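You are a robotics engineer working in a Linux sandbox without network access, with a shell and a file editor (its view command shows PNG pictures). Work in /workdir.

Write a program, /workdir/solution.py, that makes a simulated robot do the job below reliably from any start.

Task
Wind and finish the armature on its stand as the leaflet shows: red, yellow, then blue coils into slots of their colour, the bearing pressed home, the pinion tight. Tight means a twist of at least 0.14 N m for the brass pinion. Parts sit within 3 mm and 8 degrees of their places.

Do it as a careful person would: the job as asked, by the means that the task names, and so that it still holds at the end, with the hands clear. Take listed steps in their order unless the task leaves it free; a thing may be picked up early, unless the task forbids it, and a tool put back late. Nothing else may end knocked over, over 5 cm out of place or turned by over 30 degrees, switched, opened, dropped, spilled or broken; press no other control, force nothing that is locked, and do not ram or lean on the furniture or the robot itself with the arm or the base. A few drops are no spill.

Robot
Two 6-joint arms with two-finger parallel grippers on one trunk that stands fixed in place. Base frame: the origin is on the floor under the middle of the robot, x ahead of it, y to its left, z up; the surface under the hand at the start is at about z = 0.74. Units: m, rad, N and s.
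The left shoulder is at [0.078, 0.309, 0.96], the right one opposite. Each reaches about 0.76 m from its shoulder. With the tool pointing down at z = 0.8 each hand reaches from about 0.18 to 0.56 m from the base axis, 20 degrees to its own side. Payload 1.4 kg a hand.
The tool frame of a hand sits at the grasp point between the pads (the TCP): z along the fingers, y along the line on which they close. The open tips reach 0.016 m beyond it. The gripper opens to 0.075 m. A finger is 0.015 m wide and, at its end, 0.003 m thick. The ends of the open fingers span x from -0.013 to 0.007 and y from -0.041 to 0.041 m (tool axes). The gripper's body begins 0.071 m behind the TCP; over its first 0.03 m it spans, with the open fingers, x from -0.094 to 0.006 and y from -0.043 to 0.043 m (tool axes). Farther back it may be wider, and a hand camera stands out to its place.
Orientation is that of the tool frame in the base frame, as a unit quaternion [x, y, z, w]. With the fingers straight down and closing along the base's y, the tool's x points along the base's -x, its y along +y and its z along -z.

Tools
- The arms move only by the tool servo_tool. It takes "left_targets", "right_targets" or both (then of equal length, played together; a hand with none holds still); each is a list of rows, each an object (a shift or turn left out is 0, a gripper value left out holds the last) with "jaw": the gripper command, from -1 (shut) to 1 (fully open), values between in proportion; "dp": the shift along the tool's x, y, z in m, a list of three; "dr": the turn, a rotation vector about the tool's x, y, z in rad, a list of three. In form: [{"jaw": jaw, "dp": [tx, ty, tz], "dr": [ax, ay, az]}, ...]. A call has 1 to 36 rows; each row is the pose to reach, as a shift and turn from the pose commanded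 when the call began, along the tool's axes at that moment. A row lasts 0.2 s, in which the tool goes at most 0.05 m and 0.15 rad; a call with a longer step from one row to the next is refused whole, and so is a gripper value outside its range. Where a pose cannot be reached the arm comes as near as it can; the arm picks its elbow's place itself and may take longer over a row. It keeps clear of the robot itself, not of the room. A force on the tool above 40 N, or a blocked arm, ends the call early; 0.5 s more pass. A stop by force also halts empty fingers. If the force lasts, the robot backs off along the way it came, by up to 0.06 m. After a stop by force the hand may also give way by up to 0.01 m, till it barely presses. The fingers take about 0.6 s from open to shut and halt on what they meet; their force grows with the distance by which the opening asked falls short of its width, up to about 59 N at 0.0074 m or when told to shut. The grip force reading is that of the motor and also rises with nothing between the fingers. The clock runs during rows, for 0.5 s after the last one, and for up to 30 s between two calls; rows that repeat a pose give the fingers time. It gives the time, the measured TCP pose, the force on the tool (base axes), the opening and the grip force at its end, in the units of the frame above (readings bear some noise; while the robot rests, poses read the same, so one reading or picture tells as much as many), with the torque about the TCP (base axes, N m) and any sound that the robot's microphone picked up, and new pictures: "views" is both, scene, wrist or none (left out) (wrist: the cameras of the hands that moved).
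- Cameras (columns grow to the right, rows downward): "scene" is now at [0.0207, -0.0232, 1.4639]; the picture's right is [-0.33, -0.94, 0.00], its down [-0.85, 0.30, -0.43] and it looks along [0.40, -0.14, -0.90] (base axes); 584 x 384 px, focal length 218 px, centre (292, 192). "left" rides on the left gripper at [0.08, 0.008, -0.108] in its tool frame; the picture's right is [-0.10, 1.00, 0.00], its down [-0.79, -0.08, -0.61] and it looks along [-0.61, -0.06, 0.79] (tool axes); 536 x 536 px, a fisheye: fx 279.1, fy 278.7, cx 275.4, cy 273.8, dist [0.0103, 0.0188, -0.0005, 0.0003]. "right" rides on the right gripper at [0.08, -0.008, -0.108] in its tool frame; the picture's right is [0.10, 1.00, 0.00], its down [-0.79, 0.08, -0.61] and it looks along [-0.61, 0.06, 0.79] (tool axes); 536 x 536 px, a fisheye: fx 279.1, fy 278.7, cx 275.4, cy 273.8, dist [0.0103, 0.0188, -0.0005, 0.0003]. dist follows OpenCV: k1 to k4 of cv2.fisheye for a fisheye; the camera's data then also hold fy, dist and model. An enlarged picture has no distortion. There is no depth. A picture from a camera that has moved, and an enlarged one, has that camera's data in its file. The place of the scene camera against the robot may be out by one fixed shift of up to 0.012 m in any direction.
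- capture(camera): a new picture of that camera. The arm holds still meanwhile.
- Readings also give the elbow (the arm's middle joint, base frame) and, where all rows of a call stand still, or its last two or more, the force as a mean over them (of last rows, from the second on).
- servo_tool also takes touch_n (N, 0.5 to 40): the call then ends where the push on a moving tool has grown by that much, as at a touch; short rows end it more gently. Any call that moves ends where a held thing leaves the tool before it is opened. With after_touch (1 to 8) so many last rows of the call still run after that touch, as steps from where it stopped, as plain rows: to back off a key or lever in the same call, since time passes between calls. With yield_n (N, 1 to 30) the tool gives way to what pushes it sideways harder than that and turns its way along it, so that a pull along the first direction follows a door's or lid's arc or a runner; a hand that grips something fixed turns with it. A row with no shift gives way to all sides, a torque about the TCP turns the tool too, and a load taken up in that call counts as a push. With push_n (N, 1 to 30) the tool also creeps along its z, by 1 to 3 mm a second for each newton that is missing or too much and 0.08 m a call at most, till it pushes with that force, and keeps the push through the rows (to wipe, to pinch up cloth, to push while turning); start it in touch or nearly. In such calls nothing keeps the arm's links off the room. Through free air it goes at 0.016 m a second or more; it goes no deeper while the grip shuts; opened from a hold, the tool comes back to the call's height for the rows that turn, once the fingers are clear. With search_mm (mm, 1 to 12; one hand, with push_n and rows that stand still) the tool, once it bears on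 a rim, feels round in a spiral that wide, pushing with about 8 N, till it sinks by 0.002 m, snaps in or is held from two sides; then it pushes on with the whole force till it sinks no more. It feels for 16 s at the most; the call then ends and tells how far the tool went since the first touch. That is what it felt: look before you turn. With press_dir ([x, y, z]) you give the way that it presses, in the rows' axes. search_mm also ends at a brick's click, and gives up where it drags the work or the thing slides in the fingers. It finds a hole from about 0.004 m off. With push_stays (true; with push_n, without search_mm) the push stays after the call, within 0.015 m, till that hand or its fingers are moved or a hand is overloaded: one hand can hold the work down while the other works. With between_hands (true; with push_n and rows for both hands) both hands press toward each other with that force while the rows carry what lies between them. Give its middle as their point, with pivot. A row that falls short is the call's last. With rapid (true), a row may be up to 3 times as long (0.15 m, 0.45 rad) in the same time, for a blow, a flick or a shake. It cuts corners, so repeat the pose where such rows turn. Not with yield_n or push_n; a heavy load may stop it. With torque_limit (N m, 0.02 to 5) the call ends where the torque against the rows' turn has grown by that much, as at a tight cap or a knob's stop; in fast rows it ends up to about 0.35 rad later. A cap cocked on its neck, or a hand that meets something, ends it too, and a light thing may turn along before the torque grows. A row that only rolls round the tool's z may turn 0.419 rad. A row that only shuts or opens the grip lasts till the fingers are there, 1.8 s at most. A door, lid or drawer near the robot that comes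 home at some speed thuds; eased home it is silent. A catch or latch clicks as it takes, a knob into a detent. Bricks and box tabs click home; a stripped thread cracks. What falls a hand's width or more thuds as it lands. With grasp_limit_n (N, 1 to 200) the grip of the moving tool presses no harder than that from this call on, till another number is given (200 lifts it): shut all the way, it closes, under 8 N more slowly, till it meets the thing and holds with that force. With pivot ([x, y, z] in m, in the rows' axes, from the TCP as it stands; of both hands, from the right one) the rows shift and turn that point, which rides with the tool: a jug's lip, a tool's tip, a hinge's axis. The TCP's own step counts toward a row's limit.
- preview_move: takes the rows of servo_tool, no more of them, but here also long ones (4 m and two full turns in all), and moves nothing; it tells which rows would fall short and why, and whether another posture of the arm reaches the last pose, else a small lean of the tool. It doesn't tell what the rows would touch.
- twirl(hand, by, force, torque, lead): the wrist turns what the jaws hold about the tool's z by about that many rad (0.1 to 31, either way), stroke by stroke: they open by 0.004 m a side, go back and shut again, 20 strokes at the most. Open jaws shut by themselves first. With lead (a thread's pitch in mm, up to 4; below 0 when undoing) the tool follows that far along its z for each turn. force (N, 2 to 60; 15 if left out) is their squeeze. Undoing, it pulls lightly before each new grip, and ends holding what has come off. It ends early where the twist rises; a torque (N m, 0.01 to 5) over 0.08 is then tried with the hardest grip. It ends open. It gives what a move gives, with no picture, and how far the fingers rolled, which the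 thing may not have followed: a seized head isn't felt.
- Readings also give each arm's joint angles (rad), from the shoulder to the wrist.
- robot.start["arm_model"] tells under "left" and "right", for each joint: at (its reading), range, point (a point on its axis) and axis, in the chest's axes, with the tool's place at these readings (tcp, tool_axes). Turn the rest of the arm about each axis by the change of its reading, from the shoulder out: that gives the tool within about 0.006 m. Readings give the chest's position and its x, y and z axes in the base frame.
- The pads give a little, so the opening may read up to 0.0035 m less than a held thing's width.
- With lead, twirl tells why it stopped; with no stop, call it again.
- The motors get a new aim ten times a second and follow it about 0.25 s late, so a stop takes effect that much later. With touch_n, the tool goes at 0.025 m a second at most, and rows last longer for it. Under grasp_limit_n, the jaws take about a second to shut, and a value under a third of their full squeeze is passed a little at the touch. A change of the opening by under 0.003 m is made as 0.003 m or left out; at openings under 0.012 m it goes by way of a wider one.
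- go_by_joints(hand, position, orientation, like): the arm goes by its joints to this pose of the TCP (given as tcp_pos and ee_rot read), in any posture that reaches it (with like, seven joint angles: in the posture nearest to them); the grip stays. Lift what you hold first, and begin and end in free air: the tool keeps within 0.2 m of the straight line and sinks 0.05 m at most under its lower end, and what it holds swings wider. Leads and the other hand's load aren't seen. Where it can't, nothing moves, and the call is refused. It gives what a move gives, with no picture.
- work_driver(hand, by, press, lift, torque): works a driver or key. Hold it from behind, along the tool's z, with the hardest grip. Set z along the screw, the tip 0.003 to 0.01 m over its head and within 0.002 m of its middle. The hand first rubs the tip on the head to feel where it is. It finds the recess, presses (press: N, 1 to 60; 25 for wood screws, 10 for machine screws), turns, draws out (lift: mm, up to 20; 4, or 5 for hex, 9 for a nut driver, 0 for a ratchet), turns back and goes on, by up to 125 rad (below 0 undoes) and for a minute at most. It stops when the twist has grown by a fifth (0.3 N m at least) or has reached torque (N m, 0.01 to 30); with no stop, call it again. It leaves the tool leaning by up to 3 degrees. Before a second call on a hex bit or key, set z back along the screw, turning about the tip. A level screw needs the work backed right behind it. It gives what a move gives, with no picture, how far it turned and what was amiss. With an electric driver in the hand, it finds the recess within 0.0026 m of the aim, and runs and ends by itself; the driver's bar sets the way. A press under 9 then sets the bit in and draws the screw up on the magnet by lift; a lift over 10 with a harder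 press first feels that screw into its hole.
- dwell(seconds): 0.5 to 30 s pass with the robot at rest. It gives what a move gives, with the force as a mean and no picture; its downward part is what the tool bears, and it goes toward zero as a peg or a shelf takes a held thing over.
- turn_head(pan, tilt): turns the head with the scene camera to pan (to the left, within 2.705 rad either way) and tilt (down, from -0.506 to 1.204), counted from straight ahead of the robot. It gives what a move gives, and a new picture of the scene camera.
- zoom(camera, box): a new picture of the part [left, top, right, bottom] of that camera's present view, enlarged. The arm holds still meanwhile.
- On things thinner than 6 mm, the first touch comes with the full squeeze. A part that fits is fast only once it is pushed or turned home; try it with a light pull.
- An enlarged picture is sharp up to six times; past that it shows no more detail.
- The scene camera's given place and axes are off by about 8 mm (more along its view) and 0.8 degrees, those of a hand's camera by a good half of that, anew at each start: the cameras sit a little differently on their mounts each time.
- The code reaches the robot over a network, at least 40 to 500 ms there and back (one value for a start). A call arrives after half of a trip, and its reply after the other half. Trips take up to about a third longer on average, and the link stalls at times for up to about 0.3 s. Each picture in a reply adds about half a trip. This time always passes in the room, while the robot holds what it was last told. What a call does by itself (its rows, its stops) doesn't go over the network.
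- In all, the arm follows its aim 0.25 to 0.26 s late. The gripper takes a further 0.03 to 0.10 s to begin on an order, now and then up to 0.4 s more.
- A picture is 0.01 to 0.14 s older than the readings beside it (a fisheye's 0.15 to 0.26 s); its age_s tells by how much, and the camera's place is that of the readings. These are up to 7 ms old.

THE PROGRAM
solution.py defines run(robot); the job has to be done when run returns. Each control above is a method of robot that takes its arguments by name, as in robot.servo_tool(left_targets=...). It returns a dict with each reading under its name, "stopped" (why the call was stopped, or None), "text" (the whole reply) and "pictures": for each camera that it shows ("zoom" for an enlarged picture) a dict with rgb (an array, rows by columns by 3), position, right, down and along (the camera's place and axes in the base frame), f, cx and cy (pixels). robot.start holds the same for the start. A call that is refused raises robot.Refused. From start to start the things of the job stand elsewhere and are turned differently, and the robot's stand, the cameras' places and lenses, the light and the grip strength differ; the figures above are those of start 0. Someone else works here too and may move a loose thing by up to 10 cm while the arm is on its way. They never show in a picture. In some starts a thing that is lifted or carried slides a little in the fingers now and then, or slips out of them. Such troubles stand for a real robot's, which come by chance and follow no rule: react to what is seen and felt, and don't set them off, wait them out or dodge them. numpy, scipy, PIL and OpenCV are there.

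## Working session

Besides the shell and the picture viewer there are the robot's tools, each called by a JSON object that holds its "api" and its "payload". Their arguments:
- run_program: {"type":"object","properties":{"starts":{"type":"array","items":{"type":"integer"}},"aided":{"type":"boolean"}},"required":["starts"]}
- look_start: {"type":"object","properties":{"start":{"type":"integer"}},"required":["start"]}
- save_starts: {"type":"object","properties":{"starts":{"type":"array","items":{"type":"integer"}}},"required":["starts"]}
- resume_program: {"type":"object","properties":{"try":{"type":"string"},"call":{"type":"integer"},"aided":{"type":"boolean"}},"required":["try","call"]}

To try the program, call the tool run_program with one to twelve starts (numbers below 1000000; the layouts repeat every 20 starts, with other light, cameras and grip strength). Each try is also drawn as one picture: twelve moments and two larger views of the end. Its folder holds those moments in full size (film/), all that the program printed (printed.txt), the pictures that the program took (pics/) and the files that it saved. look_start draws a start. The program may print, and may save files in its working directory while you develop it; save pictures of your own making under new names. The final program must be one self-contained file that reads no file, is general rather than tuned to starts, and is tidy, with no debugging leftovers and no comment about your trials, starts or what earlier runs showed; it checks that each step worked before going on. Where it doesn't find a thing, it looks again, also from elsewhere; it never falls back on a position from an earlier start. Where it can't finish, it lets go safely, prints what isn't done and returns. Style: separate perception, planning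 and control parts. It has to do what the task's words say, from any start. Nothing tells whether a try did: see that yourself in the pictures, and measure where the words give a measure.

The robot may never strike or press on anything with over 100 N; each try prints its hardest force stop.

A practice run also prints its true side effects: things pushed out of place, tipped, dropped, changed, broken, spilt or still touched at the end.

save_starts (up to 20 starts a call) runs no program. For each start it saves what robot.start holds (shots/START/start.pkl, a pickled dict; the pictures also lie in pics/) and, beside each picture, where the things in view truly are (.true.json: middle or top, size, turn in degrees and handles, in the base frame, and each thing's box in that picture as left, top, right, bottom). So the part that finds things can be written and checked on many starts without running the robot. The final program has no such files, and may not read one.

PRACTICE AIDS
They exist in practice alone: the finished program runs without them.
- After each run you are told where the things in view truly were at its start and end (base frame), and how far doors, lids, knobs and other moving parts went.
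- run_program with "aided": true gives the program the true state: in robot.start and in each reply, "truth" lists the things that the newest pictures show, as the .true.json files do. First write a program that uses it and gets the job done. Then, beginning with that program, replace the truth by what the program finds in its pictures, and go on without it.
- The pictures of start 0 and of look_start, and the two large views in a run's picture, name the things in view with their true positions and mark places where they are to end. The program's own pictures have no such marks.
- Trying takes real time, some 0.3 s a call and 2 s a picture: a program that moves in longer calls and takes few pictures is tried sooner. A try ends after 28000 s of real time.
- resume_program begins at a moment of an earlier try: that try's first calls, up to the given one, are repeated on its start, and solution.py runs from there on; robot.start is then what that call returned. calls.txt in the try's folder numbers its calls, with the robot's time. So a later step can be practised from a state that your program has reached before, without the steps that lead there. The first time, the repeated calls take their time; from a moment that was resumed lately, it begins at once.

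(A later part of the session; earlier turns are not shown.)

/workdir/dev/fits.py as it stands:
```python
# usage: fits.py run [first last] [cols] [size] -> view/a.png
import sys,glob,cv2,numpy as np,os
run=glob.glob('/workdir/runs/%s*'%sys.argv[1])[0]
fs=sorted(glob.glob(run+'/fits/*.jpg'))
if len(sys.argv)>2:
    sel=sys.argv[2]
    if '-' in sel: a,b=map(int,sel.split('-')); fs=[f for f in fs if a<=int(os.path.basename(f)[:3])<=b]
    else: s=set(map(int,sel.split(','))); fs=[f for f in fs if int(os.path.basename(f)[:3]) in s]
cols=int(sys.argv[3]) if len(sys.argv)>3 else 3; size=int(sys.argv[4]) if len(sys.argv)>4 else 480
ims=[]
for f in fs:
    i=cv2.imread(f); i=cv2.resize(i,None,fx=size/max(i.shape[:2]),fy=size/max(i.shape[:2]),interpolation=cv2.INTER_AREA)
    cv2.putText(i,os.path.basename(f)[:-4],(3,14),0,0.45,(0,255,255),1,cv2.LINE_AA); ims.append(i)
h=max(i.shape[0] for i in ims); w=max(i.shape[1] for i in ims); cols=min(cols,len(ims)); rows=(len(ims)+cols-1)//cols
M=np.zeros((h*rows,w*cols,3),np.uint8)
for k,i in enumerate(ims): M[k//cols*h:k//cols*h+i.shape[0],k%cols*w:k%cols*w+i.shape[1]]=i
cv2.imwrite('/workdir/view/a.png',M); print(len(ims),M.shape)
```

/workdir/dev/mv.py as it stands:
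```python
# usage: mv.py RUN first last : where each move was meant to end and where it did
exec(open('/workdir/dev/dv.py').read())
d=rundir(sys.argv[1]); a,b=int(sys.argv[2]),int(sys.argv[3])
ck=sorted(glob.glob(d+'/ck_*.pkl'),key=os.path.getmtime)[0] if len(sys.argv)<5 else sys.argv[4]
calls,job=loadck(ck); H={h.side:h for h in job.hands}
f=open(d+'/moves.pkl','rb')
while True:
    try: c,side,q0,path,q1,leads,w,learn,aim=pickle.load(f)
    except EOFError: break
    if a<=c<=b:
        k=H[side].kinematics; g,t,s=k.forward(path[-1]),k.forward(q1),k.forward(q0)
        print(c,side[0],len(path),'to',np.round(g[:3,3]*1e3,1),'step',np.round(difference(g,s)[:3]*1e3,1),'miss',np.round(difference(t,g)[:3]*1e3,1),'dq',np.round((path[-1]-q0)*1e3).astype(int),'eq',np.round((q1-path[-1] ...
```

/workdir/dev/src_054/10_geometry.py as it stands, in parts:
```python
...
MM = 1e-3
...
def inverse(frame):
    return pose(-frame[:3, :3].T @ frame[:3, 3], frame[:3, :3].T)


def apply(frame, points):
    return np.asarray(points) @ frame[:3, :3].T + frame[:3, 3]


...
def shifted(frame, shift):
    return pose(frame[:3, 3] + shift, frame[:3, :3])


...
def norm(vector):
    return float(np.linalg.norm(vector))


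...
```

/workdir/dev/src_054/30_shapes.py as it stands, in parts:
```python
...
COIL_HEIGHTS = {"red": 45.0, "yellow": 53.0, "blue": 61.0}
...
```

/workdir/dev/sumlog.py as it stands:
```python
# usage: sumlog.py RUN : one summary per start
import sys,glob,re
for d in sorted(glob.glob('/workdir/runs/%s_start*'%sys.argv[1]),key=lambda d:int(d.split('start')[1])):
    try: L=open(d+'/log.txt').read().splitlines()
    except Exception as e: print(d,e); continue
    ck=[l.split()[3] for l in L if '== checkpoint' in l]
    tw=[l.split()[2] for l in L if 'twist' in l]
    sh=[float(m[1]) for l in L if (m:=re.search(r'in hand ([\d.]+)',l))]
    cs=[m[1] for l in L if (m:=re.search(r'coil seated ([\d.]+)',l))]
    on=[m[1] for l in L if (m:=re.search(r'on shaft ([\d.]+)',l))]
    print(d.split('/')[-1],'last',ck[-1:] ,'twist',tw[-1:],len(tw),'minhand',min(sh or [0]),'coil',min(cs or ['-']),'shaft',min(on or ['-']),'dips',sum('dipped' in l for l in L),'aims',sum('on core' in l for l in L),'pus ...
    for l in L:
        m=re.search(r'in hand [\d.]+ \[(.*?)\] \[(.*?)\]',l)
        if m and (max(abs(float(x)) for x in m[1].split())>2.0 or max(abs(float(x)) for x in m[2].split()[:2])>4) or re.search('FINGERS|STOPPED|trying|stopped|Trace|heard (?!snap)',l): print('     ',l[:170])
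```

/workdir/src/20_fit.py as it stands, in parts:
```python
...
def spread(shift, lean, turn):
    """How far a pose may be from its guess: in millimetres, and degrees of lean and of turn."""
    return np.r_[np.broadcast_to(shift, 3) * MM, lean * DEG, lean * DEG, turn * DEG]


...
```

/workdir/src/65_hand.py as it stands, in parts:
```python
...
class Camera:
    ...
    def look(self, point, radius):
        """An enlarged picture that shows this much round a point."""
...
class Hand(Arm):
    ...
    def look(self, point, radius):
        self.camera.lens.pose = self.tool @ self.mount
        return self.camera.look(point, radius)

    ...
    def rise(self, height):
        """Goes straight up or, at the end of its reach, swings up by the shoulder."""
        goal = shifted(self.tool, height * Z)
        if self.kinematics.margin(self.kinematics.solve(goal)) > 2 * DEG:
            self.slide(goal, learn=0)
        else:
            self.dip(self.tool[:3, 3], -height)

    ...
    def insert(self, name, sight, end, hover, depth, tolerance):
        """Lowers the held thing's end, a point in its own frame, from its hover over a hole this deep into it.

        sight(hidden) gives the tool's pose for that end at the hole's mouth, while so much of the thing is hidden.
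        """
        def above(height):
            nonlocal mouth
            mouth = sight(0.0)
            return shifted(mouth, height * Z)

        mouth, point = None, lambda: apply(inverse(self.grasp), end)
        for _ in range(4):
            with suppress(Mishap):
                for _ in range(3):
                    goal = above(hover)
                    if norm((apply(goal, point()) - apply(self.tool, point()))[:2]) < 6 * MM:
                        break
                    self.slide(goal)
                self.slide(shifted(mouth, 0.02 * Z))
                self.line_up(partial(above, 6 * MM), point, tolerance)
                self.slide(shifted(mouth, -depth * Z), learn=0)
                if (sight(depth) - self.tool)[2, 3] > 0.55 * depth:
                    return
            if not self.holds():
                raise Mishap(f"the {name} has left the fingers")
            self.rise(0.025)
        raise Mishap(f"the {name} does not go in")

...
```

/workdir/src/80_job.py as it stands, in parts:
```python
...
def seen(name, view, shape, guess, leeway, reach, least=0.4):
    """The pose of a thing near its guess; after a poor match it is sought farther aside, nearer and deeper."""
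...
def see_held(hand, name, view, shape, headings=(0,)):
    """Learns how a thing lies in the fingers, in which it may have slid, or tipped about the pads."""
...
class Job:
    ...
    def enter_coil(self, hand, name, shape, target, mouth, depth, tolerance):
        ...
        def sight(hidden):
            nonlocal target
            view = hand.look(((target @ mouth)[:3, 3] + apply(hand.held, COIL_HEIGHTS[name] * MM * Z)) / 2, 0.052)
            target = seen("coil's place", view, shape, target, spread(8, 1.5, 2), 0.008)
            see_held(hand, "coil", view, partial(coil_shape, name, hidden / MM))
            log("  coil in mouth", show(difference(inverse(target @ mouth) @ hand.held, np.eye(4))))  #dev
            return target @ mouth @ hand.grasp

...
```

{"api": "run_program", "payload": {"starts": [54,55,63,64,65,66,67,68,69,70,71,72]}}

```text
start 54: the program ran to its end; ended at 1190 s after 600 calls; force stops 0; side effects: none; picture: runs/056_start54/film.png
truly, at the start (base frame, m): unwound core middle [0.53, -0.26, 0.828], turned -70.0 degrees; red sleeved coil middle [0.495, 0.038, 0.768], turned 0.0 degrees; red sleeved coil middle [0.495, 0.08, 0.768], turned 0.0 degrees; yellow sleeved coil middle [0.495, 0.122, 0.772], turned 0.0 degrees; yellow sleeved coil middle [0.495, 0.164, 0.772], turned 0.0 degrees; blue sleeved coil middle [0.495, 0.206, 0.776], turned 0.0 degrees; blue sleeved coil middle [0.495, 0.248, 0.776], turned 0.0 degrees; binding band middle [0.593, -0.359, 0.746], turned -102.0 degrees; shaft collar middle [0.363, -0.149, 0.744], turned -115.0 degrees; cooling fan middle [0.436, -0.306, 0.745], turned -73.0 degrees; ball bearing middle [0.483, -0.426, 0.744], turned -80.0 degrees; brass pinion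 middle [0.409, -0.406, 0.749], turned -129.0 degrees
truly, at the end (base frame, m): unwound core middle [0.455, -0.1, 0.833], turned -92.0 degrees; red sleeved coil middle [0.463, -0.1, 0.834], turned -92.0 degrees; red sleeved coil middle [0.447, -0.1, 0.834], turned 88.0 degrees; yellow sleeved coil middle [0.46, -0.093, 0.838], turned -32.0 degrees; yellow sleeved coil middle [0.451, -0.107, 0.838], turned 147.0 degrees; blue sleeved coil middle [0.451, -0.092, 0.842], turned 28.0 degrees; binding band middle [0.456, -0.099, 0.852], turned -72.0 degrees; shaft collar middle [0.455, -0.1, 0.879], turned -118.0 degrees; cooling fan middle [0.455, -0.1, 0.887], turned -48.0 degrees; ball bearing middle [0.455, -0.1, 0.897], turned -35.0 degrees; brass pinion middle [0.455, -0.1, 0.91], turned -83.0 degrees
[439]    [439] heard snap

start 55: the program ran to its end; ended at 1311 s after 660 calls; force stops 0; side effects: none; picture: runs/056_start55/film.png
truly, at the start (base frame, m): unwound core middle [0.53, -0.26, 0.828], turned -70.0 degrees; red sleeved coil middle [0.495, 0.038, 0.768], turned 0.0 degrees; red sleeved coil middle [0.495, 0.08, 0.768], turned 0.0 degrees; yellow sleeved coil middle [0.495, 0.122, 0.772], turned 0.0 degrees; yellow sleeved coil middle [0.495, 0.164, 0.772], turned 0.0 degrees; blue sleeved coil middle [0.495, 0.206, 0.776], turned 0.0 degrees; blue sleeved coil middle [0.495, 0.248, 0.776], turned 0.0 degrees; binding band middle [0.548, -0.35, 0.746], turned -78.0 degrees; shaft collar middle [0.565, -0.102, 0.744], turned -111.0 degrees; cooling fan middle [0.457, -0.36, 0.745], turned -130.0 degrees; ball bearing middle [0.339, -0.413, 0.744], turned -106.0 degrees; brass pinion middle [0.518, -0.46, 0.749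], turned -73.0 degrees
truly, at the end (base frame, m): unwound core middle [0.455, -0.101, 0.832], turned -92.0 degrees; red sleeved coil middle [0.447, -0.1, 0.834], turned 88.0 degrees; red sleeved coil middle [0.463, -0.101, 0.834], turned -92.0 degrees; yellow sleeved coil middle [0.46, -0.094, 0.838], turned -32.0 degrees; binding band middle [0.456, -0.1, 0.852], turned -49.0 degrees; shaft collar middle [0.455, -0.101, 0.879], turned -109.0 degrees; cooling fan middle [0.455, -0.101, 0.887], turned -98.0 degrees; ball bearing middle [0.455, -0.101, 0.897], turned -62.0 degrees; brass pinion middle [0.455, -0.101, 0.91], turned -31.0 degrees
[429]    [429] heard snap

start 63: the program ran to its end; ended at 1046 s after 564 calls; force stops 0; side effects: none; picture: runs/056_start63/film.png
truly, at the start (base frame, m): unwound core middle [0.53, -0.26, 0.828], turned -70.0 degrees; red sleeved coil middle [0.495, 0.038, 0.768], turned 0.0 degrees; red sleeved coil middle [0.495, 0.08, 0.768], turned 0.0 degrees; yellow sleeved coil middle [0.495, 0.122, 0.772], turned 0.0 degrees; yellow sleeved coil middle [0.495, 0.164, 0.772], turned 0.0 degrees; blue sleeved coil middle [0.495, 0.206, 0.776], turned 0.0 degrees; blue sleeved coil middle [0.495, 0.248, 0.776], turned 0.0 degrees; binding band middle [0.549, -0.379, 0.746], turned -127.0 degrees; shaft collar middle [0.323, -0.123, 0.744], turned -88.0 degrees; cooling fan middle [0.375, -0.261, 0.745], turned -71.0 degrees; ball bearing middle [0.364, -0.346, 0.744], turned -111.0 degrees; brass pinion middle [0.625, -0.439, 0.749], turned -65.0 degrees
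truly, at the end (base frame, m): unwound core middle [0.455, -0.1, 0.833], turned -92.0 degrees; red sleeved coil middle [0.447, -0.099, 0.834], turned 88.0 degrees; red sleeved coil middle [0.464, -0.1, 0.834], turned -92.0 degrees; yellow sleeved coil middle [0.46, -0.093, 0.838], turned -32.0 degrees; yellow sleeved coil middle [0.451, -0.107, 0.838], turned 147.0 degrees; blue sleeved coil middle [0.451, -0.092, 0.842], turned 28.0 degrees; binding band middle [0.456, -0.1, 0.852], turned -94.0 degrees; shaft collar middle [0.456, -0.1, 0.879], turned -97.0 degrees; cooling fan middle [0.455, -0.1, 0.887], turned -53.0 degrees; ball bearing middle [0.455, -0.1, 0.897], turned -78.0 degrees; brass pinion middle [0.455, -0.1, 0.91], turned -30.0 degrees
[430]    [430] heard snap

start 64: the program ran to its end; ended at 1115 s after 583 calls; force stops 0; side effects: none; picture: runs/056_start64/film.png
truly, at the start (base frame, m): unwound core middle [0.53, -0.26, 0.828], turned -70.0 degrees; red sleeved coil middle [0.495, 0.038, 0.768], turned 0.0 degrees; red sleeved coil middle [0.495, 0.08, 0.768], turned 0.0 degrees; yellow sleeved coil middle [0.495, 0.122, 0.772], turned 0.0 degrees; yellow sleeved coil middle [0.495, 0.164, 0.772], turned 0.0 degrees; blue sleeved coil middle [0.495, 0.206, 0.776], turned 0.0 degrees; blue sleeved coil middle [0.495, 0.248, 0.776], turned 0.0 degrees; binding band middle [0.541, -0.409, 0.746], turned -100.0 degrees; shaft collar middle [0.538, -0.157, 0.744], turned -71.0 degrees; cooling fan middle [0.43, -0.308, 0.745], turned -55.0 degrees; ball bearing middle [0.393, -0.427, 0.744], turned -59.0 degrees; brass pinion middle [0.404, -0.488, 0.749], turned -106.0 degrees
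truly, at the end (base frame, m): unwound core middle [0.455, -0.1, 0.833], turned -92.0 degrees; red sleeved coil middle [0.447, -0.099, 0.834], turned 88.0 degrees; red sleeved coil middle [0.463, -0.1, 0.834], turned -92.0 degrees; yellow sleeved coil middle [0.459, -0.092, 0.838], turned -33.0 degrees; yellow sleeved coil middle [0.451, -0.107, 0.838], turned 147.0 degrees; blue sleeved coil middle [0.451, -0.092, 0.842], turned 28.0 degrees; binding band middle [0.455, -0.099, 0.852], turned -64.0 degrees; shaft collar middle [0.455, -0.1, 0.879], turned -77.0 degrees; cooling fan middle [0.455, -0.1, 0.887], turned -29.0 degrees; ball bearing middle [0.454, -0.1, 0.897], turned -11.0 degrees; brass pinion middle [0.454, -0.1, 0.91], turned -48.0 degrees
[239] trying again: the blue coil does not go in
[449]    [449] heard snap

start 65: the program ran to its end; ended at 1032 s after 512 calls; force stops 0; side effects: none; picture: runs/056_start65/film.png
truly, at the start (base frame, m): unwound core middle [0.53, -0.26, 0.828], turned -70.0 degrees; red sleeved coil middle [0.495, 0.038, 0.768], turned 0.0 degrees; red sleeved coil middle [0.495, 0.08, 0.768], turned 0.0 degrees; yellow sleeved coil middle [0.495, 0.122, 0.772], turned 0.0 degrees; yellow sleeved coil middle [0.495, 0.164, 0.772], turned 0.0 degrees; blue sleeved coil middle [0.495, 0.206, 0.776], turned 0.0 degrees; blue sleeved coil middle [0.495, 0.248, 0.776], turned 0.0 degrees; binding band middle [0.515, -0.349, 0.746], turned -82.0 degrees; shaft collar middle [0.564, -0.095, 0.744], turned -79.0 degrees; cooling fan middle [0.346, -0.284, 0.745], turned -125.0 degrees; ball bearing middle [0.494, -0.441, 0.744], turned -101.0 degrees; brass pinion middle [0.637, -0.397, 0.749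], turned -63.0 degrees
truly, at the end (base frame, m): unwound core middle [0.455, -0.1, 0.833], turned -92.0 degrees; red sleeved coil middle [0.446, -0.1, 0.834], turned 88.0 degrees; red sleeved coil middle [0.463, -0.101, 0.834], turned -92.0 degrees; yellow sleeved coil middle [0.459, -0.093, 0.838], turned -32.0 degrees; yellow sleeved coil middle [0.45, -0.107, 0.838], turned 148.0 degrees; binding band middle [0.455, -0.1, 0.852], turned -52.0 degrees; shaft collar middle [0.454, -0.1, 0.879], turned -94.0 degrees; cooling fan middle [0.454, -0.1, 0.887], turned -105.0 degrees; ball bearing middle [0.454, -0.1, 0.897], turned -61.0 degrees; brass pinion middle [0.454, -0.1, 0.91], turned -29.0 degrees
[375]    [375] heard snap

start 66: the program ran to its end; ended at 1018 s after 531 calls; force stops 0; side effects: none; picture: runs/056_start66/film.png
truly, at the start (base frame, m): unwound core middle [0.53, -0.26, 0.828], turned -70.0 degrees; red sleeved coil middle [0.495, 0.038, 0.768], turned 0.0 degrees; red sleeved coil middle [0.495, 0.08, 0.768], turned 0.0 degrees; yellow sleeved coil middle [0.495, 0.122, 0.772], turned 0.0 degrees; yellow sleeved coil middle [0.495, 0.164, 0.772], turned 0.0 degrees; blue sleeved coil middle [0.495, 0.206, 0.776], turned 0.0 degrees; blue sleeved coil middle [0.495, 0.248, 0.776], turned 0.0 degrees; binding band middle [0.599, -0.396, 0.746], turned -108.0 degrees; shaft collar middle [0.41, -0.208, 0.744], turned -62.0 degrees; cooling fan middle [0.422, -0.284, 0.745], turned -93.0 degrees; ball bearing middle [0.487, -0.417, 0.744], turned -91.0 degrees; brass pinion middle [0.427, -0.394, 0.749], turned -96.0 degrees
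truly, at the end (base frame, m): unwound core middle [0.455, -0.1, 0.832], turned -92.0 degrees; red sleeved coil middle [0.447, -0.099, 0.834], turned 88.0 degrees; red sleeved coil middle [0.463, -0.1, 0.834], turned -92.0 degrees; yellow sleeved coil middle [0.46, -0.093, 0.838], turned -32.0 degrees; yellow sleeved coil middle [0.451, -0.107, 0.838], turned 148.0 degrees; blue sleeved coil middle [0.451, -0.093, 0.842], turned 28.0 degrees; binding band middle [0.456, -0.099, 0.852], turned -73.0 degrees; shaft collar middle [0.455, -0.1, 0.879], turned -53.0 degrees; cooling fan middle [0.455, -0.1, 0.887], turned -71.0 degrees; ball bearing middle [0.455, -0.1, 0.897], turned -52.0 degrees; brass pinion middle [0.455, -0.1, 0.91], turned -57.0 degrees
[402]    [402] heard snap

start 67: the program ran to its end; ended at 1003 s after 526 calls; force stops 0; side effects: none; picture: runs/056_start67/film.png
truly, at the start (base frame, m): unwound core middle [0.53, -0.26, 0.828], turned -70.0 degrees; red sleeved coil middle [0.495, 0.038, 0.768], turned 0.0 degrees; red sleeved coil middle [0.495, 0.08, 0.768], turned 0.0 degrees; yellow sleeved coil middle [0.495, 0.122, 0.772], turned 0.0 degrees; yellow sleeved coil middle [0.495, 0.164, 0.772], turned 0.0 degrees; blue sleeved coil middle [0.495, 0.206, 0.776], turned 0.0 degrees; blue sleeved coil middle [0.495, 0.248, 0.776], turned 0.0 degrees; binding band middle [0.532, -0.362, 0.746], turned -102.0 degrees; shaft collar middle [0.539, -0.086, 0.744], turned -115.0 degrees; cooling fan middle [0.407, -0.361, 0.745], turned -97.0 degrees; ball bearing middle [0.353, -0.274, 0.744], turned -58.0 degrees; brass pinion middle [0.543, -0.446, 0.749], turned -125.0 degrees; leaflet middle [0.782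, -0.122, 0.873], turned -92.0 degrees
truly, at the end (base frame, m): unwound core middle [0.455, -0.1, 0.833], turned -92.0 degrees; red sleeved coil middle [0.463, -0.101, 0.834], turned -92.0 degrees; red sleeved coil middle [0.447, -0.099, 0.834], turned 88.0 degrees; yellow sleeved coil middle [0.459, -0.093, 0.838], turned -32.0 degrees; yellow sleeved coil middle [0.451, -0.107, 0.838], turned 147.0 degrees; blue sleeved coil middle [0.451, -0.092, 0.842], turned 28.0 degrees; binding band middle [0.456, -0.1, 0.852], turned -70.0 degrees; shaft collar middle [0.454, -0.1, 0.879], turned -129.0 degrees; cooling fan middle [0.454, -0.1, 0.887], turned -62.0 degrees; ball bearing middle [0.454, -0.1, 0.897], turned -38.0 degrees; brass pinion middle [0.454, -0.099, 0.91], turned -81.0 degrees
[378]    [378] heard snap

start 68: the program ran to its end; ended at 1167 s after 557 calls; force stops 0; side effects: none; picture: runs/056_start68/film.png
truly, at the start (base frame, m): unwound core middle [0.53, -0.26, 0.828], turned -70.0 degrees; red sleeved coil middle [0.495, 0.038, 0.768], turned 0.0 degrees; red sleeved coil middle [0.495, 0.08, 0.768], turned 0.0 degrees; yellow sleeved coil middle [0.495, 0.122, 0.772], turned 0.0 degrees; yellow sleeved coil middle [0.495, 0.164, 0.772], turned 0.0 degrees; blue sleeved coil middle [0.495, 0.206, 0.776], turned 0.0 degrees; blue sleeved coil middle [0.495, 0.248, 0.776], turned 0.0 degrees; binding band middle [0.553, -0.417, 0.746], turned -102.0 degrees; shaft collar middle [0.425, -0.259, 0.744], turned -102.0 degrees; cooling fan middle [0.466, -0.359, 0.745], turned -99.0 degrees; ball bearing middle [0.399, -0.395, 0.744], turned -106.0 degrees; brass pinion middle [0.39, -0.478, 0.749], turned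 -79.0 degrees
truly, at the end (base frame, m): unwound core middle [0.455, -0.1, 0.832], turned -92.0 degrees; red sleeved coil middle [0.447, -0.099, 0.834], turned 88.0 degrees; red sleeved coil middle [0.463, -0.101, 0.834], turned -92.0 degrees; yellow sleeved coil middle [0.459, -0.093, 0.838], turned -32.0 degrees; yellow sleeved coil middle [0.45, -0.107, 0.838], turned 148.0 degrees; blue sleeved coil middle [0.451, -0.093, 0.842], turned 28.0 degrees; binding band middle [0.455, -0.1, 0.852], turned -64.0 degrees; shaft collar middle [0.455, -0.1, 0.879], turned -83.0 degrees; cooling fan middle [0.455, -0.1, 0.887], turned -66.0 degrees; ball bearing middle [0.455, -0.1, 0.897], turned -64.0 degrees; brass pinion middle [0.455, -0.1, 0.91], turned -21.0 degrees
[425]    [425] heard snap

start 69: the program ran to its end; ended at 1257 s after 619 calls; force stops 0; side effects: none; picture: runs/056_start69/film.png
truly, at the start (base frame, m): unwound core middle [0.53, -0.26, 0.828], turned -70.0 degrees; red sleeved coil middle [0.495, 0.038, 0.768], turned 0.0 degrees; red sleeved coil middle [0.495, 0.08, 0.768], turned 0.0 degrees; yellow sleeved coil middle [0.495, 0.122, 0.772], turned 0.0 degrees; yellow sleeved coil middle [0.495, 0.164, 0.772], turned 0.0 degrees; blue sleeved coil middle [0.495, 0.206, 0.776], turned 0.0 degrees; blue sleeved coil middle [0.495, 0.248, 0.776], turned 0.0 degrees; binding band middle [0.503, -0.37, 0.746], turned -67.0 degrees; shaft collar middle [0.326, -0.098, 0.744], turned -69.0 degrees; cooling fan middle [0.369, -0.202, 0.745], turned -83.0 degrees; ball bearing middle [0.363, -0.336, 0.744], turned -124.0 degrees; brass pinion middle [0.432, -0.417, 0.749], turned -91.0 degrees; leaflet middle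 [0.729, -0.167, 0.873], turned -92.0 degrees
truly, at the end (base frame, m): unwound core middle [0.455, -0.1, 0.833], turned -92.0 degrees; red sleeved coil middle [0.446, -0.1, 0.834], turned 87.0 degrees; red sleeved coil middle [0.463, -0.1, 0.834], turned -92.0 degrees; yellow sleeved coil middle [0.459, -0.093, 0.838], turned -32.0 degrees; yellow sleeved coil middle [0.45, -0.107, 0.838], turned 148.0 degrees; blue sleeved coil middle [0.45, -0.093, 0.842], turned 28.0 degrees; binding band middle [0.455, -0.099, 0.852], turned -34.0 degrees; shaft collar middle [0.454, -0.1, 0.879], turned -81.0 degrees; cooling fan middle [0.454, -0.1, 0.887], turned -77.0 degrees; ball bearing middle [0.454, -0.1, 0.897], turned -95.0 degrees; brass pinion middle [0.454, -0.1, 0.91], turned -48.0 degrees
[455]    [455] heard snap

start 70: the program ran to its end; ended at 1165 s after 607 calls; force stops 0; side effects: none; picture: runs/056_start70/film.png
truly, at the start (base frame, m): unwound core middle [0.53, -0.26, 0.828], turned -70.0 degrees; red sleeved coil middle [0.495, 0.038, 0.768], turned 0.0 degrees; red sleeved coil middle [0.495, 0.08, 0.768], turned 0.0 degrees; yellow sleeved coil middle [0.495, 0.122, 0.772], turned 0.0 degrees; yellow sleeved coil middle [0.495, 0.164, 0.772], turned 0.0 degrees; blue sleeved coil middle [0.495, 0.206, 0.776], turned 0.0 degrees; blue sleeved coil middle [0.495, 0.248, 0.776], turned 0.0 degrees; binding band middle [0.581, -0.378, 0.746], turned -107.0 degrees; shaft collar middle [0.339, -0.178, 0.744], turned -84.0 degrees; cooling fan middle [0.345, -0.312, 0.745], turned -93.0 degrees; ball bearing middle [0.451, -0.388, 0.744], turned -116.0 degrees; brass pinion middle [0.459, -0.444, 0.749], turned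 -66.0 degrees
truly, at the end (base frame, m): unwound core middle [0.455, -0.1, 0.833], turned -92.0 degrees; red sleeved coil middle [0.446, -0.1, 0.834], turned 88.0 degrees; red sleeved coil middle [0.463, -0.1, 0.834], turned -92.0 degrees; binding band middle [0.455, -0.099, 0.852], turned -74.0 degrees; shaft collar middle [0.454, -0.1, 0.879], turned -82.0 degrees; cooling fan middle [0.454, -0.1, 0.887], turned 1.0 degrees; ball bearing middle [0.454, -0.1, 0.897], turned -78.0 degrees; brass pinion middle [0.454, -0.1, 0.91], turned -19.0 degrees
[348] trying again: the fan is not seen where it should be
[462]    [462] heard snap

start 71: the program ran to its end; ended at 1232 s after 677 calls; force stops 0; side effects: none; picture: runs/056_start71/film.png
truly, at the start (base frame, m): unwound core middle [0.53, -0.26, 0.828], turned -70.0 degrees; red sleeved coil middle [0.495, 0.038, 0.768], turned 0.0 degrees; red sleeved coil middle [0.495, 0.08, 0.768], turned 0.0 degrees; yellow sleeved coil middle [0.495, 0.122, 0.772], turned 0.0 degrees; yellow sleeved coil middle [0.495, 0.164, 0.772], turned 0.0 degrees; blue sleeved coil middle [0.495, 0.206, 0.776], turned 0.0 degrees; blue sleeved coil middle [0.495, 0.248, 0.776], turned 0.0 degrees; binding band middle [0.574, -0.359, 0.746], turned -66.0 degrees; shaft collar middle [0.449, -0.243, 0.744], turned -119.0 degrees; cooling fan middle [0.381, -0.338, 0.745], turned -123.0 degrees; ball bearing middle [0.368, -0.421, 0.744], turned -119.0 degrees; brass pinion middle [0.549, -0.46, 0.749], turned -84.0 degrees; leaflet middle [0.73, -0.024, 0.873], turned -97.0 degrees
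truly, at the end (base frame, m): unwound core middle [0.454, -0.101, 0.833], turned -92.0 degrees; red sleeved coil middle [0.463, -0.101, 0.834], turned -92.0 degrees; red sleeved coil middle [0.446, -0.1, 0.834], turned 88.0 degrees; yellow sleeved coil middle [0.459, -0.094, 0.838], turned -33.0 degrees; yellow sleeved coil middle [0.45, -0.108, 0.838], turned 148.0 degrees; binding band middle [0.455, -0.1, 0.852], turned -34.0 degrees; shaft collar middle [0.454, -0.101, 0.879], turned -103.0 degrees; cooling fan middle [0.454, -0.101, 0.887], turned -93.0 degrees; ball bearing middle [0.454, -0.101, 0.897], turned -69.0 degrees; brass pinion middle [0.453, -0.101, 0.91], turned -35.0 degrees
[262] trying again: the blue coil does not go in
[484]    [484] heard snap

start 72: the program ran to its end; ended at 1173 s after 658 calls; force stops 0; side effects: none; picture: runs/056_start72/film.png
truly, at the start (base frame, m): unwound core middle [0.53, -0.26, 0.828], turned -70.0 degrees; red sleeved coil middle [0.495, 0.038, 0.768], turned 0.0 degrees; red sleeved coil middle [0.495, 0.08, 0.768], turned 0.0 degrees; yellow sleeved coil middle [0.495, 0.122, 0.772], turned 0.0 degrees; yellow sleeved coil middle [0.495, 0.164, 0.772], turned 0.0 degrees; blue sleeved coil middle [0.495, 0.206, 0.776], turned 0.0 degrees; blue sleeved coil middle [0.495, 0.248, 0.776], turned 0.0 degrees; binding band middle [0.516, -0.43, 0.746], turned -85.0 degrees; shaft collar middle [0.553, -0.149, 0.744], turned -63.0 degrees; cooling fan middle [0.374, -0.207, 0.745], turned -99.0 degrees; ball bearing middle [0.447, -0.406, 0.744], turned -114.0 degrees; brass pinion middle [0.597, -0.431, 0.749], turned -122.0 degrees
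truly, at the end (base frame, m): unwound core middle [0.455, -0.1, 0.833], turned -92.0 degrees; red sleeved coil middle [0.447, -0.1, 0.834], turned 87.0 degrees; red sleeved coil middle [0.463, -0.101, 0.834], turned -92.0 degrees; yellow sleeved coil middle [0.459, -0.092, 0.838], turned -33.0 degrees; yellow sleeved coil middle [0.451, -0.107, 0.838], turned 148.0 degrees; blue sleeved coil middle [0.451, -0.092, 0.842], turned 28.0 degrees; binding band middle [0.455, -0.099, 0.852], turned -46.0 degrees; shaft collar middle [0.454, -0.1, 0.879], turned -40.0 degrees; cooling fan middle [0.454, -0.099, 0.887], turned -91.0 degrees; ball bearing middle [0.454, -0.1, 0.897], turned -76.0 degrees; brass pinion middle [0.454, -0.1, 0.91], turned -80.0 degrees
[55] trying again: the core does not sit in its stand
[499]    [499] heard snap
```

```bash
cd /workdir; cp -r src dev/src_056; python3 dev/sumlog.py 056; awk -F'[][]' '$2>=195 && $2<=275' runs/056_start64/log.txt | grep -v "in hand" | cut -c1-150;  awk -F'[][]' '$2>=30 && $2<=85' runs/056_start72/log.txt | cut -c1-150
```

```text
056_start54 last ['pinion'] twist ['0.36'] 8 minhand 0.47 coil 0.43 shaft 0.11 dips 8 aims 22 pushes 1
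056_start55 last ['pinion'] twist ['0.40'] 66 minhand 0.48 coil 0.50 shaft 0.61 dips 7 aims 21 pushes 1
      [95]   in hand 0.88 [2.1 0.1 0.2] [ 0.1 -0.3  1. ]
      [115]   in hand 0.83 [-0.9 -1.1 -2.3] [-1.1  1.1  0.2]
      [167]   in hand 0.77 [0.9 1.1 2.7] [-0.3 -0.3 -0.5]
056_start63 last ['pinion'] twist ['0.56'] 7 minhand 0.49 coil 0.40 shaft 0.47 dips 9 aims 17 pushes 1
056_start64 last ['pinion'] twist ['0.35'] 8 minhand 0.51 coil 0.54 shaft 0.10 dips 8 aims 14 pushes 1
      [239] trying again: the blue coil does not go in
      [302]   in hand 0.78 [-0.5 -0.1 -4.5] [-0.7  2.2 -1.6]
056_start65 last ['pinion'] twist ['0.43'] 8 minhand 0.47 coil 0.41 shaft 0.52 dips 7 aims 15 pushes 1
      [168]   in hand 0.78 [-0.7 -1.  -3.5] [-0.6  0.6 -0.3]
056_start66 last ['pinion'] twist ['0.40'] 10 minhand 0.52 coil 0.48 shaft 0.10 dips 7 aims 14 pushes 1
      [125]   in hand 0.79 [-0.7 -0.9 -4.9] [0.4 0.1 4.5]
056_start67 last ['pinion'] twist ['0.36'] 8 minhand 0.49 coil 0.43 shaft 0.68 dips 7 aims 13 pushes 1
056_start68 last ['pinion'] twist ['0.35'] 8 minhand 0.51 coil 0.42 shaft 0.10 dips 7 aims 21 pushes 1
      [97]   in hand 0.95 [-1.5  0.1 -3.7] [0.3 1.2 1.4]
056_start69 last ['pinion'] twist ['0.37'] 8 minhand 0.48 coil 0.46 shaft 0.54 dips 7 aims 20 pushes 1
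056_start70 last ['pinion'] twist ['0.36'] 7 minhand 0.5 coil 0.39 shaft 0.50 dips 8 aims 19 pushes 1
      [182]   in hand 0.85 [1.  1.3 2.6] [-0.7  0.   0.1]
      [348] trying again: the fan is not seen where it should be
056_start71 last ['pinion'] twist ['0.36'] 67 minhand 0.42 coil 0.56 shaft 0.46 dips 7 aims 16 pushes 1
      [129]   in hand 0.84 [-1.  -1.1 -3.1] [-1.1  1.2  1.3]
      [262] trying again: the blue coil does not go in
      [306]   in hand 0.86 [ 0.3 -0.4  3. ] [ 0.4  0.3 -0.1]
      [505]   in hand 0.86 [-0.3 -0.  -5.5] [0.2 0.4 3. ]
056_start72 last ['pinion'] twist ['0.36'] 8 minhand 0.47 coil 0.38 shaft 0.47 dips 10 aims 16 pushes 1
      [55] trying again: the core does not sit in its stand
[201]   at coil [ 0.5 -0.4 -0.2] [-0. -0.  0.] dq [ 2.2 -5.9 -3.1 -2.9  5.5  8.3] F [-4.8 -0.5 -0.6] w 63.5
[206]   coil in mouth [-0.6  4.7 32.5] [ 1.   0.3 -0.4]
[208]   coil in mouth [-1.1  1.4 19.2] [0.3 0.1 0.2]
[210]   coil in mouth [-0.4 -0.1  8.3] [ 0.  -0.1  0.1]
[212]   coil in mouth [  0.3  -0.4 -14. ] [-0.8  0.1 -0. ]
[214]   coil seated 0.84 [-0.4 -0.4  0.2] [-3.  -0.  -0.3]
[215] --- blue 5 0 left 36 -16.2
[222]   at coil [0.2 0.7 0.4] [ 0.1 -0.2  0. ] dq [ 1.7 -9.6  0.5 -4.9 10.6  7.9] F [ 1.1 -0.4  0.2] w 64.4
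[239] trying again: the blue coil does not go in
[244]   coil in mouth [ 0.7  4.8 35.7] [-0.8 -0.  -0.1]
[246]   coil in mouth [-0.4 -1.6 20.2] [-0.4 -0.2 -0. ]
[248]   coil in mouth [-0.2 -0.4  6.1] [ 0.1 -0.1 -0.2]
[250]   coil in mouth [  0.4  -0.5 -11.6] [-0.1 -0.2  0.2]
[257]   found band [ 525.2 -414.5  740. ] 0.78 0.97
[258]   found collar [ 525.  -160.1  740. ] 0.96 0.96
[259]   found fan [ 413.5 -311.1  740. ] 0.97 1.00
[260]   found bearing [ 375.3 -431.5  740. ] 0.85 0.80
[261]   found pinion [ 385.3 -492.   740. ] 0.85 0.92
[265]   found rack [485.6 141.2 740. ] 0.82 0.95
[266] --- blue 5 0 left 36 -16.3
[272]   at coil [ 1.3 -0.4  0.1] [ 0.1 -0.1  0. ] dq [  3.1  -2.  -11.4   2.7  10.9   9.3] F [-0.8  1.  -0.4] w 63.2
[38]   in hand 0.97 [-0.4 -0.   0.1] [ 0.1 -0.2 -0.1]
[38]   core over stand [-1.8  0.1 45.1] [-0.5  0.9  0.4]
[41]   in hand 0.97 [-0. -0. -0.] [ 0. -0. -0.]
[41]   core over stand [-2.8 -0.7 48.7] [-0.8  1.1 -0.2]
[44]   in hand 0.97 [-0. -0.  0.] [0. 0. 0.]
[44]   core over stand [ 0.3  0.7 39.8] [-0.3  0.1  0.1]
[47]   in hand 0.97 [-0. -0. -0.] [ 0.  -0.1  0. ]
[47]   core over stand [ 0.3  0.7 12.9] [-0.3  0.1 -0.1]
[49]   in hand 0.97 [ 0. -0. -0.] [ 0.  0. -0.]
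[49]   core over stand [ 0.3  0.8 12.9] [-0.3  0.2 -0. ]
[52]   in hand 0.97 [-0. -0.  0.] [-0. -0.  0.]
[52]   core over stand [ 0.1  0.5 -2.1] [-0.3  0.  -0. ]
[55]   core seated [ 3.6 -4.1 -2.9] [ 1.6  2.4 -0.1]
[55] trying again: the core does not sit in its stand
[61]   found core [441.2 -88.1 842. ] 0.52 0.91
[62]   found band [ 501.  -412.1  740. ] 0.84 0.96
[63]   found collar [ 533.7 -138.8  740. ] 0.93 0.95
[64]   found fan [ 362.1 -197.3  740. ] 0.88 1.00
[65]   found bearing [ 434.7 -389.7  740. ] 0.79 0.74
[66]   found pinion [ 577.9 -411.3  740. ] 0.75 0.79
[70]   found rack [475.5 142.7 740. ] 0.36 0.83
[71] --- core right 22 21
[82]   in hand 0.96 [-0.4 -0.1  1.3] [ 0.1 -0.1 -0.2]
[82]   core over stand [ 1.3 -1.1 49.6] [-2.1  1.5 -0.2]
[85]   in hand 0.96 [-0. -0.  0.] [-0. -0. -0.]
[85]   core over stand [ 1.3  1.4 49.5] [-0.8  0.4 -0.2]
```

```bash
cd /workdir && grep -E "^\[(22[3-9]|23[0-9]|28[0-9]|29[0-9]|30[0-4])\]" runs/056_start64/fits/log.txt | cut -c1-130 | head -40; python3 dev/fits.py 056_start64 227,231,300,302 4 300; awk -F'[][]' '$2>=215 && $2<=264' runs/056_start71/log.txt | grep -v "in hand" | cut -c1-150; python3 dev/mv.py 056_start72 44 54 | cut -c1-200;  python3 dev/mv.py 056_start64 223 240 | cut -c1-200
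```

```text
[228] core share 0.39 off [ 1.5 -0.9  0.5] [-0.4 -0.3  0.3] doubt [0.2 0.4 0.4] [0.4 0.4 0.4]
[228] core share 0.39 off [ 1.5 -0.9  0.5] [-0.4 -0.4  0.3] doubt [0.2 0.4 0.4] [0.4 0.4 0.4]
[228] core share 0.40 off [ 4.7 -7.3 -6.3] [-0.4 -0.4  0.3] doubt [0.2 0.4 0.4] [0.4 0.4 0.4]
[228] core share 0.39 off [-1.7  5.6  7.3] [-0.4 -0.4  0.3] doubt [0.2 0.4 0.5] [0.4 0.4 0.4]
[231] core share 0.26 off [-0.   0.8  2.5] [-0.5  1.2 -1.2] doubt [0.3 0.6 0.8] [0.9 1.  0.8]
[231] core share 0.26 off [-0.   0.8  2.5] [-0.5  1.2 -1.2] doubt [0.3 0.6 0.8] [0.9 1.  0.8]
[231] core share 0.30 off [ 2.2 -2.7 -2. ] [-0.8  1.1 -0.9] doubt [0.3 0.5 0.6] [0.9 1.  0.8]
[231] core share 0.22 off [-2.5  4.8  7.9] [-1.   0.8 -1.3] doubt [0.8 2.8 3.2] [1.2 1.1 0.9]
[234] core share 0.17 off [0.  1.7 3.6] [ 0.5 -0.1  0.3] doubt [0.4 1.2 1.7] [1.2 1.3 0.9]
[234] core share 0.17 off [0.  1.7 3.6] [ 0.5 -0.1  0.3] doubt [0.4 1.2 1.7] [1.2 1.3 0.9]
[234] core share 0.17 off [ 2.6 -3.3 -3.7] [ 0.3 -0.1  0.2] doubt [0.4 1.2 1.7] [1.2 1.3 0.9]
[234] core share 0.03 off [-0.7 -0.2 -0. ] [-0.  0.  0.] doubt [2.  7.8 8. ] [1.5 1.5 2. ]
[237] core share 0.21 off [-0.7  3.1  8.3] [-0.   0.2  0.8] doubt [0.7 2.  3. ] [1.5 1.4 1. ]
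[237] core share 0.21 off [-0.7  3.   8.2] [-0.   0.2  0.8] doubt [0.7 2.  3. ] [1.5 1.4 1. ]
[237] core share 0.30 off [1.1 0.4 2.9] [-0.9  0.   0.3] doubt [0.6 1.6 2.5] [1.3 1.4 0.9]
[237] core share 0.11 off [ 0.4 -2.6  1.8] [-0.   0.   0.1] doubt [1.5 4.5 6.5] [1.5 1.5 2. ]
[280] core share 0.46 off [-0.3 -0.   0.2] [ 0.1  0.  -0. ] doubt [0.1 0.3 0.2] [0.3 0.2 0.3]
[280] core share 0.46 off [-0.3 -0.   0.2] [ 0.1  0.  -0. ] doubt [0.1 0.3 0.2] [0.3 0.2 0.3]
[280] core share 0.46 off [ 3.3 -6.9 -6.1] [ 0.1  0.  -0. ] doubt [0.1 0.3 0.2] [0.3 0.2 0.3]
[280] core share 0.46 off [-3.8  6.9  6.4] [ 0.1  0.1 -0. ] doubt [0.1 0.3 0.2] [0.3 0.2 0.3]
[280] coil share 0.92 off [-0.  0.  0.] [-0.  0. -0.] doubt [0.1 0.1 0. ] [0.2 0.1 0.3]
[282] core share 0.53 off [-0.7  0.  -0.1] [0.2 0.2 0.1] doubt [0.1 0.2 0.2] [0.3 0.2 0.2]
[282] core share 0.53 off [-0.7  0.  -0.1] [0.2 0.2 0.1] doubt [0.1 0.2 0.2] [0.3 0.2 0.2]
[282] core share 0.53 off [ 3.1 -7.3 -5.8] [0.2 0.2 0.1] doubt [0.1 0.2 0.2] [0.3 0.2 0.2]
[282] core share 0.53 off [-4.5  7.3  5.5] [0.2 0.2 0.1] doubt [0.1 0.2 0.2] [0.3 0.2 0.2]
[282] coil share 0.79 off [ 0.  -0.1  0. ] [-0.1 -0.1  0. ] doubt [0.1 0.2 0. ] [0.3 0.2 0.5]
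[284] core share 0.78 off [-0.3 -0.4  0.2] [-0.  -0.1 -0. ] doubt [0.1 0.2 0.1] [0.3 0.2 0.2]
[284] coil share 0.59 off [ 0.7 -0.6  0.1] [-1.  -1.1  1.6] doubt [0.3 0.6 0.1] [0.8 0.4 0.7]
[286] core share 0.80 off [0.2 0.1 0.1] [ 0.  -0.1  0. ] doubt [0.1 0.1 0.1] [0.2 0.1 0.1]
[286] coil share 0.54 off [-0.6  0.7  0.1] [ 1.3  1.2 -1.2] doubt [0.3 0.6 0.1] [0.8 0.4 0.6]
[292] band share 0.96 off [ 0.5 -0.4 -0.9] [-0.4 -0.5 -0.2] doubt [0.1 0.  0.1] [0.1 0.1 1.6]
[294] band share 0.93 off [-0.2  0.1  0.2] [-0.   0.1 -0.3] doubt [0.1 0.  0.1] [0.1 0.1 1.4]
[298] band share 0.70 off [ 0.  -0.2 -0. ] [-0.5 -0.5 -1.1] doubt [0.1 0.  0.1] [0.1 0.1 1.3]
[302] band share 0.41 off [ 0.5  0.4 -0.4] [-0.4  0.6 -0.5] doubt [0.1 0.1 0.1] [0.2 0.1 1.6]
[302] band share 0.78 off [ 1.3  1.5 -3.5] [ 2.9 -4.9 -1.7] doubt [0.1 0.1 0.1] [0.1 0.1 1.4]
[302] armature share 0.98 off [-0.7 -0.1  0.2] [ 0.3  0.2 -0. ] doubt [0.1 0.1 0.4] [0.1 0.2 0.2]
3 (300, 900, 3)
[215]   coil seated 0.84 [0.3 0.1 0.2] [-2.   0.   0.2]
[216] --- blue 5 (0, 1) left 28 -8.2
[222]   at coil [1.3 0.5 0.8] [-0.1  0.   0.4] dq [ 0.2 -6.7 -6.   1.5  4.4 11. ] F [-1.9  1.3 -0.3] w 63.6
[227]   coil in mouth [-0.2  3.  36.6] [-1.1  0.   0.3]
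[229]   coil in mouth [ 0.   1.3 19.3] [ 0.5  0.5 -0. ]
[231]   coil in mouth [ 0.1 -0.1  6. ] [-0.  -0.   0.2]
[233]   coil in mouth [  0.9  -0.2 -10.4] [-1.  -0.4  0.1]
[235] --- blue 0 0 right 32 -21.4
[245]   at coil [-0.   0.2  0.2] [-0.1 -0.1 -0.2] dq [ 3.6 -7.7 -3.2 -1.3  9.1  9.4] F [-6.2 -3.5 -1.2] w 62.9
[262] trying again: the blue coil does not go in
45 r 5 to [437.6 -90.4 867.6] step [ -0.1  -0.  -24.8] miss [ 0.2  0.6 -2. ] dq [  0  15  74 -90   1   2] eq [ 0  5 -1 -3 -1  4] q3 1.31
50 r 4 to [437.6 -89.9 848.7] step [ -0.1  -0.1 -16.9] miss [-0.1  0.5  2.2] dq [  0  15  43 -59   1  -1] eq [ 1 -3 -5  7  0  0] q3 1.35
224 l 6 to [482.3 240.6 820.8] step [-0.  0. 30.] miss [-0.8 -0.1  0.5] dq [  0 -45 -43  88   0   0] eq [ 1 -6  8 -4  0  0] q3 1.26
226 l 46 to [ 445.1 -104.7  986.3] step [ -36.4 -345.1  165. ] miss [ 0.4 -0.7 -0.2] dq [  507    11  -628  -172  -737 -2108] eq [  0   8 -14   6   0   5] q3 0.62
227 l 11 to [ 445.1 -104.7  928.5] step [ -0.4   0.7 -57.6] miss [-0.2 -0.9  0.1] dq [   0  -75  366 -292    0   -5] eq [ 2  2 -4  1  2  5] q3 0.98
230 l 7 to [ 444.8 -105.5  953.6] step [-0.  0. 25.] miss [-1.   0.6 -0.2] dq [   0   12 -120  109    0    0] eq [ 1 -6 10 -3  0  0] q3 0.87
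233 l 9 to [ 443.7 -105.   978.6] step [-0.  0. 25.] miss [-0.5  0.8  0.2] dq [   0   35 -163  128    0    0] eq [ 0 -8 14 -6  0  0] q3 0.72
236 l 16 to [ 443.2 -104.3 1004. ] step [-0.  0. 25.] miss [ 1.3 -1.2 17.2] dq [   0   96 -284  188    0    0] eq [  0 -10 -38   8   2  -1] q3 0.40
239 l 10 to [ 442.3 -103.2 1045.8] step [-2.4  2.4 24.9] miss [-1.3  1.3  6.7] dq [  0 -46   0   0   0   0] eq [  0  -6 -14  11   0   0] q3 0.39
```

View /workdir/view/a.png

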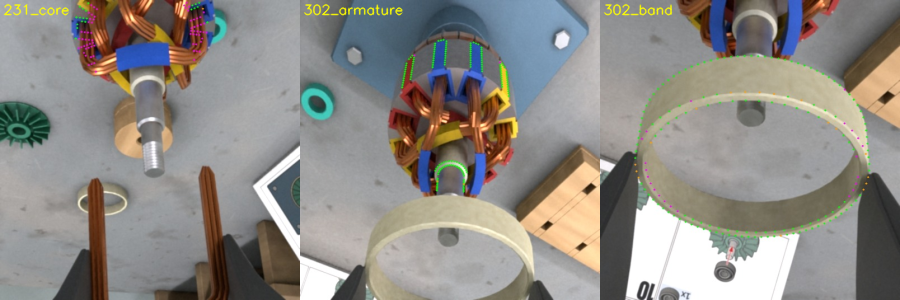

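```bash
cd /workdir && python3 - <<'E'
p='src/65_hand.py'; s=open(p).read()
s=s.replace("mouth, point = None, lambda: apply(inverse(self.grasp), end)","mouth, point = shifted(self.tool, -hover * Z), lambda: apply(inverse(self.grasp), end)")
s=s.replace("            self.rise(0.025)\n","            self.rise(max(mouth[2, 3] + hover - self.tool[2, 3], 5 * MM))\n")
open(p,'w').write(s)
p='src/80_job.py'; s=open(p).read()
old=s[s.index('            view = hand.look(((target @ mouth)'):s.index('            see_held(hand, "coil", view')]
new='''            low, high = apply(target @ mouth, -0.015 * Z), apply(hand.held, COIL_HEIGHTS[name] * MM * Z)
            view = hand.look((low + high) / 2, 0.028 + 0.32 * norm(high - low))
            target = seen("coil's place", view, shape, target, spread(8, 1.5, 2), 0.008, 0.33)
'''
s=s.replace(old,new); open(p,'w').write(s)
E
for r in 040_start11 046_start36 040_start4 051_start50; do ls runs/$r | tr '\n' ' '; echo; done; ls runs/040_start11/film | head -20; cat dev/t_plan3.py | head -30
```

```text
calls.txt ck_mount_core.pkl ck_prepare.pkl ck_red.pkl film film.png fits log.txt moves.pkl pics printed.txt replies.txt solution.py views 
calls.txt ck_mount_core.pkl ck_prepare.pkl ck_red.pkl film film.png fits log.txt moves.pkl pics printed.txt replies.txt solution.py views 
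calls.txt ck_band.pkl ck_bearing.pkl ck_blue.pkl ck_collar.pkl ck_fan.pkl ck_mount_core.pkl ck_prepare.pkl ck_red.pkl ck_yellow.pkl film film.png fits log.txt moves.pkl pics printed.txt replies.txt solution.py views 
calls.txt ck_band.pkl ck_bearing.pkl ck_blue.pkl ck_collar.pkl ck_fan.pkl ck_mount_core.pkl ck_prepare.pkl ck_red.pkl ck_yellow.pkl film film.png fits log.txt moves.pkl pics printed.txt replies.txt solution.py views 
00_0s.png
01_16s.png
02_40s.png
03_61s.png
04_80s.png
05_99s.png
06_118s.png
07_143s.png
08_173s.png
09_216s.png
10_258s.png
11_290s.png
exec(open('/workdir/dev/dv.py').read())
import time
def detail(hand,tools,but):
    qs=np.array([hand.kinematics.solve(t) for t in tools]); k=hand.kinematics
    m=np.minimum(qs-k.low,k.high-qs); m[:,2]=9; j=np.unravel_index(m.argmin(),m.shape)[1]
    pts=hand_points(COIL_OPENING,hand.mount); room=min(hand.obstacles.clearance(apply(t,pts),but) for t in tools)
    return 'J%d %2.0f q3 %.2f r%2.0f'%(j+1,m.min()/DEG,qs[:,2].min(),room/MM)
for d in sorted(glob.glob('/workdir/runs/%s*'%sys.argv[1]))[:int(sys.argv[2])]:
    if not os.path.exists(d+'/ck_mount_core.pkl'): continue
    calls,job=loadck(d+'/ck_mount_core.pkl'); b=job.bench; t0=time.time(); print(d[-7:])
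    for name in COIL_COLOURS:
        mouths=job.mouths[name]; cs=[]
        while mouths:
            cs=cs or plan_winding(job.hands,b,name,mouths); c=cs.pop(0); k=c.into; c=c._replace(into=None if isinstance(k,int) else k); rack=b.places['rack']; start=rack@in_rack(c.place,b.coils[c.place][1])
            end=rack@rack_mouth(*c.into) if c.into else b.places['core']@mouths[k]
            print('   ',name[0],c.place,c.into or '      ',c.hand.side[0],'%2d %5.1f'%(round(180-lean_of(c.grasp)/DEG),c.score),'|',detail(c.hand,lifted(start@c.grasp,0,.02,.04),(c.place,'rack')),'|',detail(c.hand,[end@c.grasp,end@COIL_HOVER@c.grasp],(c.place,'rack',*ARMATURE)))
            b.forget(c.place)
            if c.into: b.note_coil(c.into[0],name,c.into[1])
            else: del mouths[k]
    print('    %.0f s'%(time.time()-t0))
```

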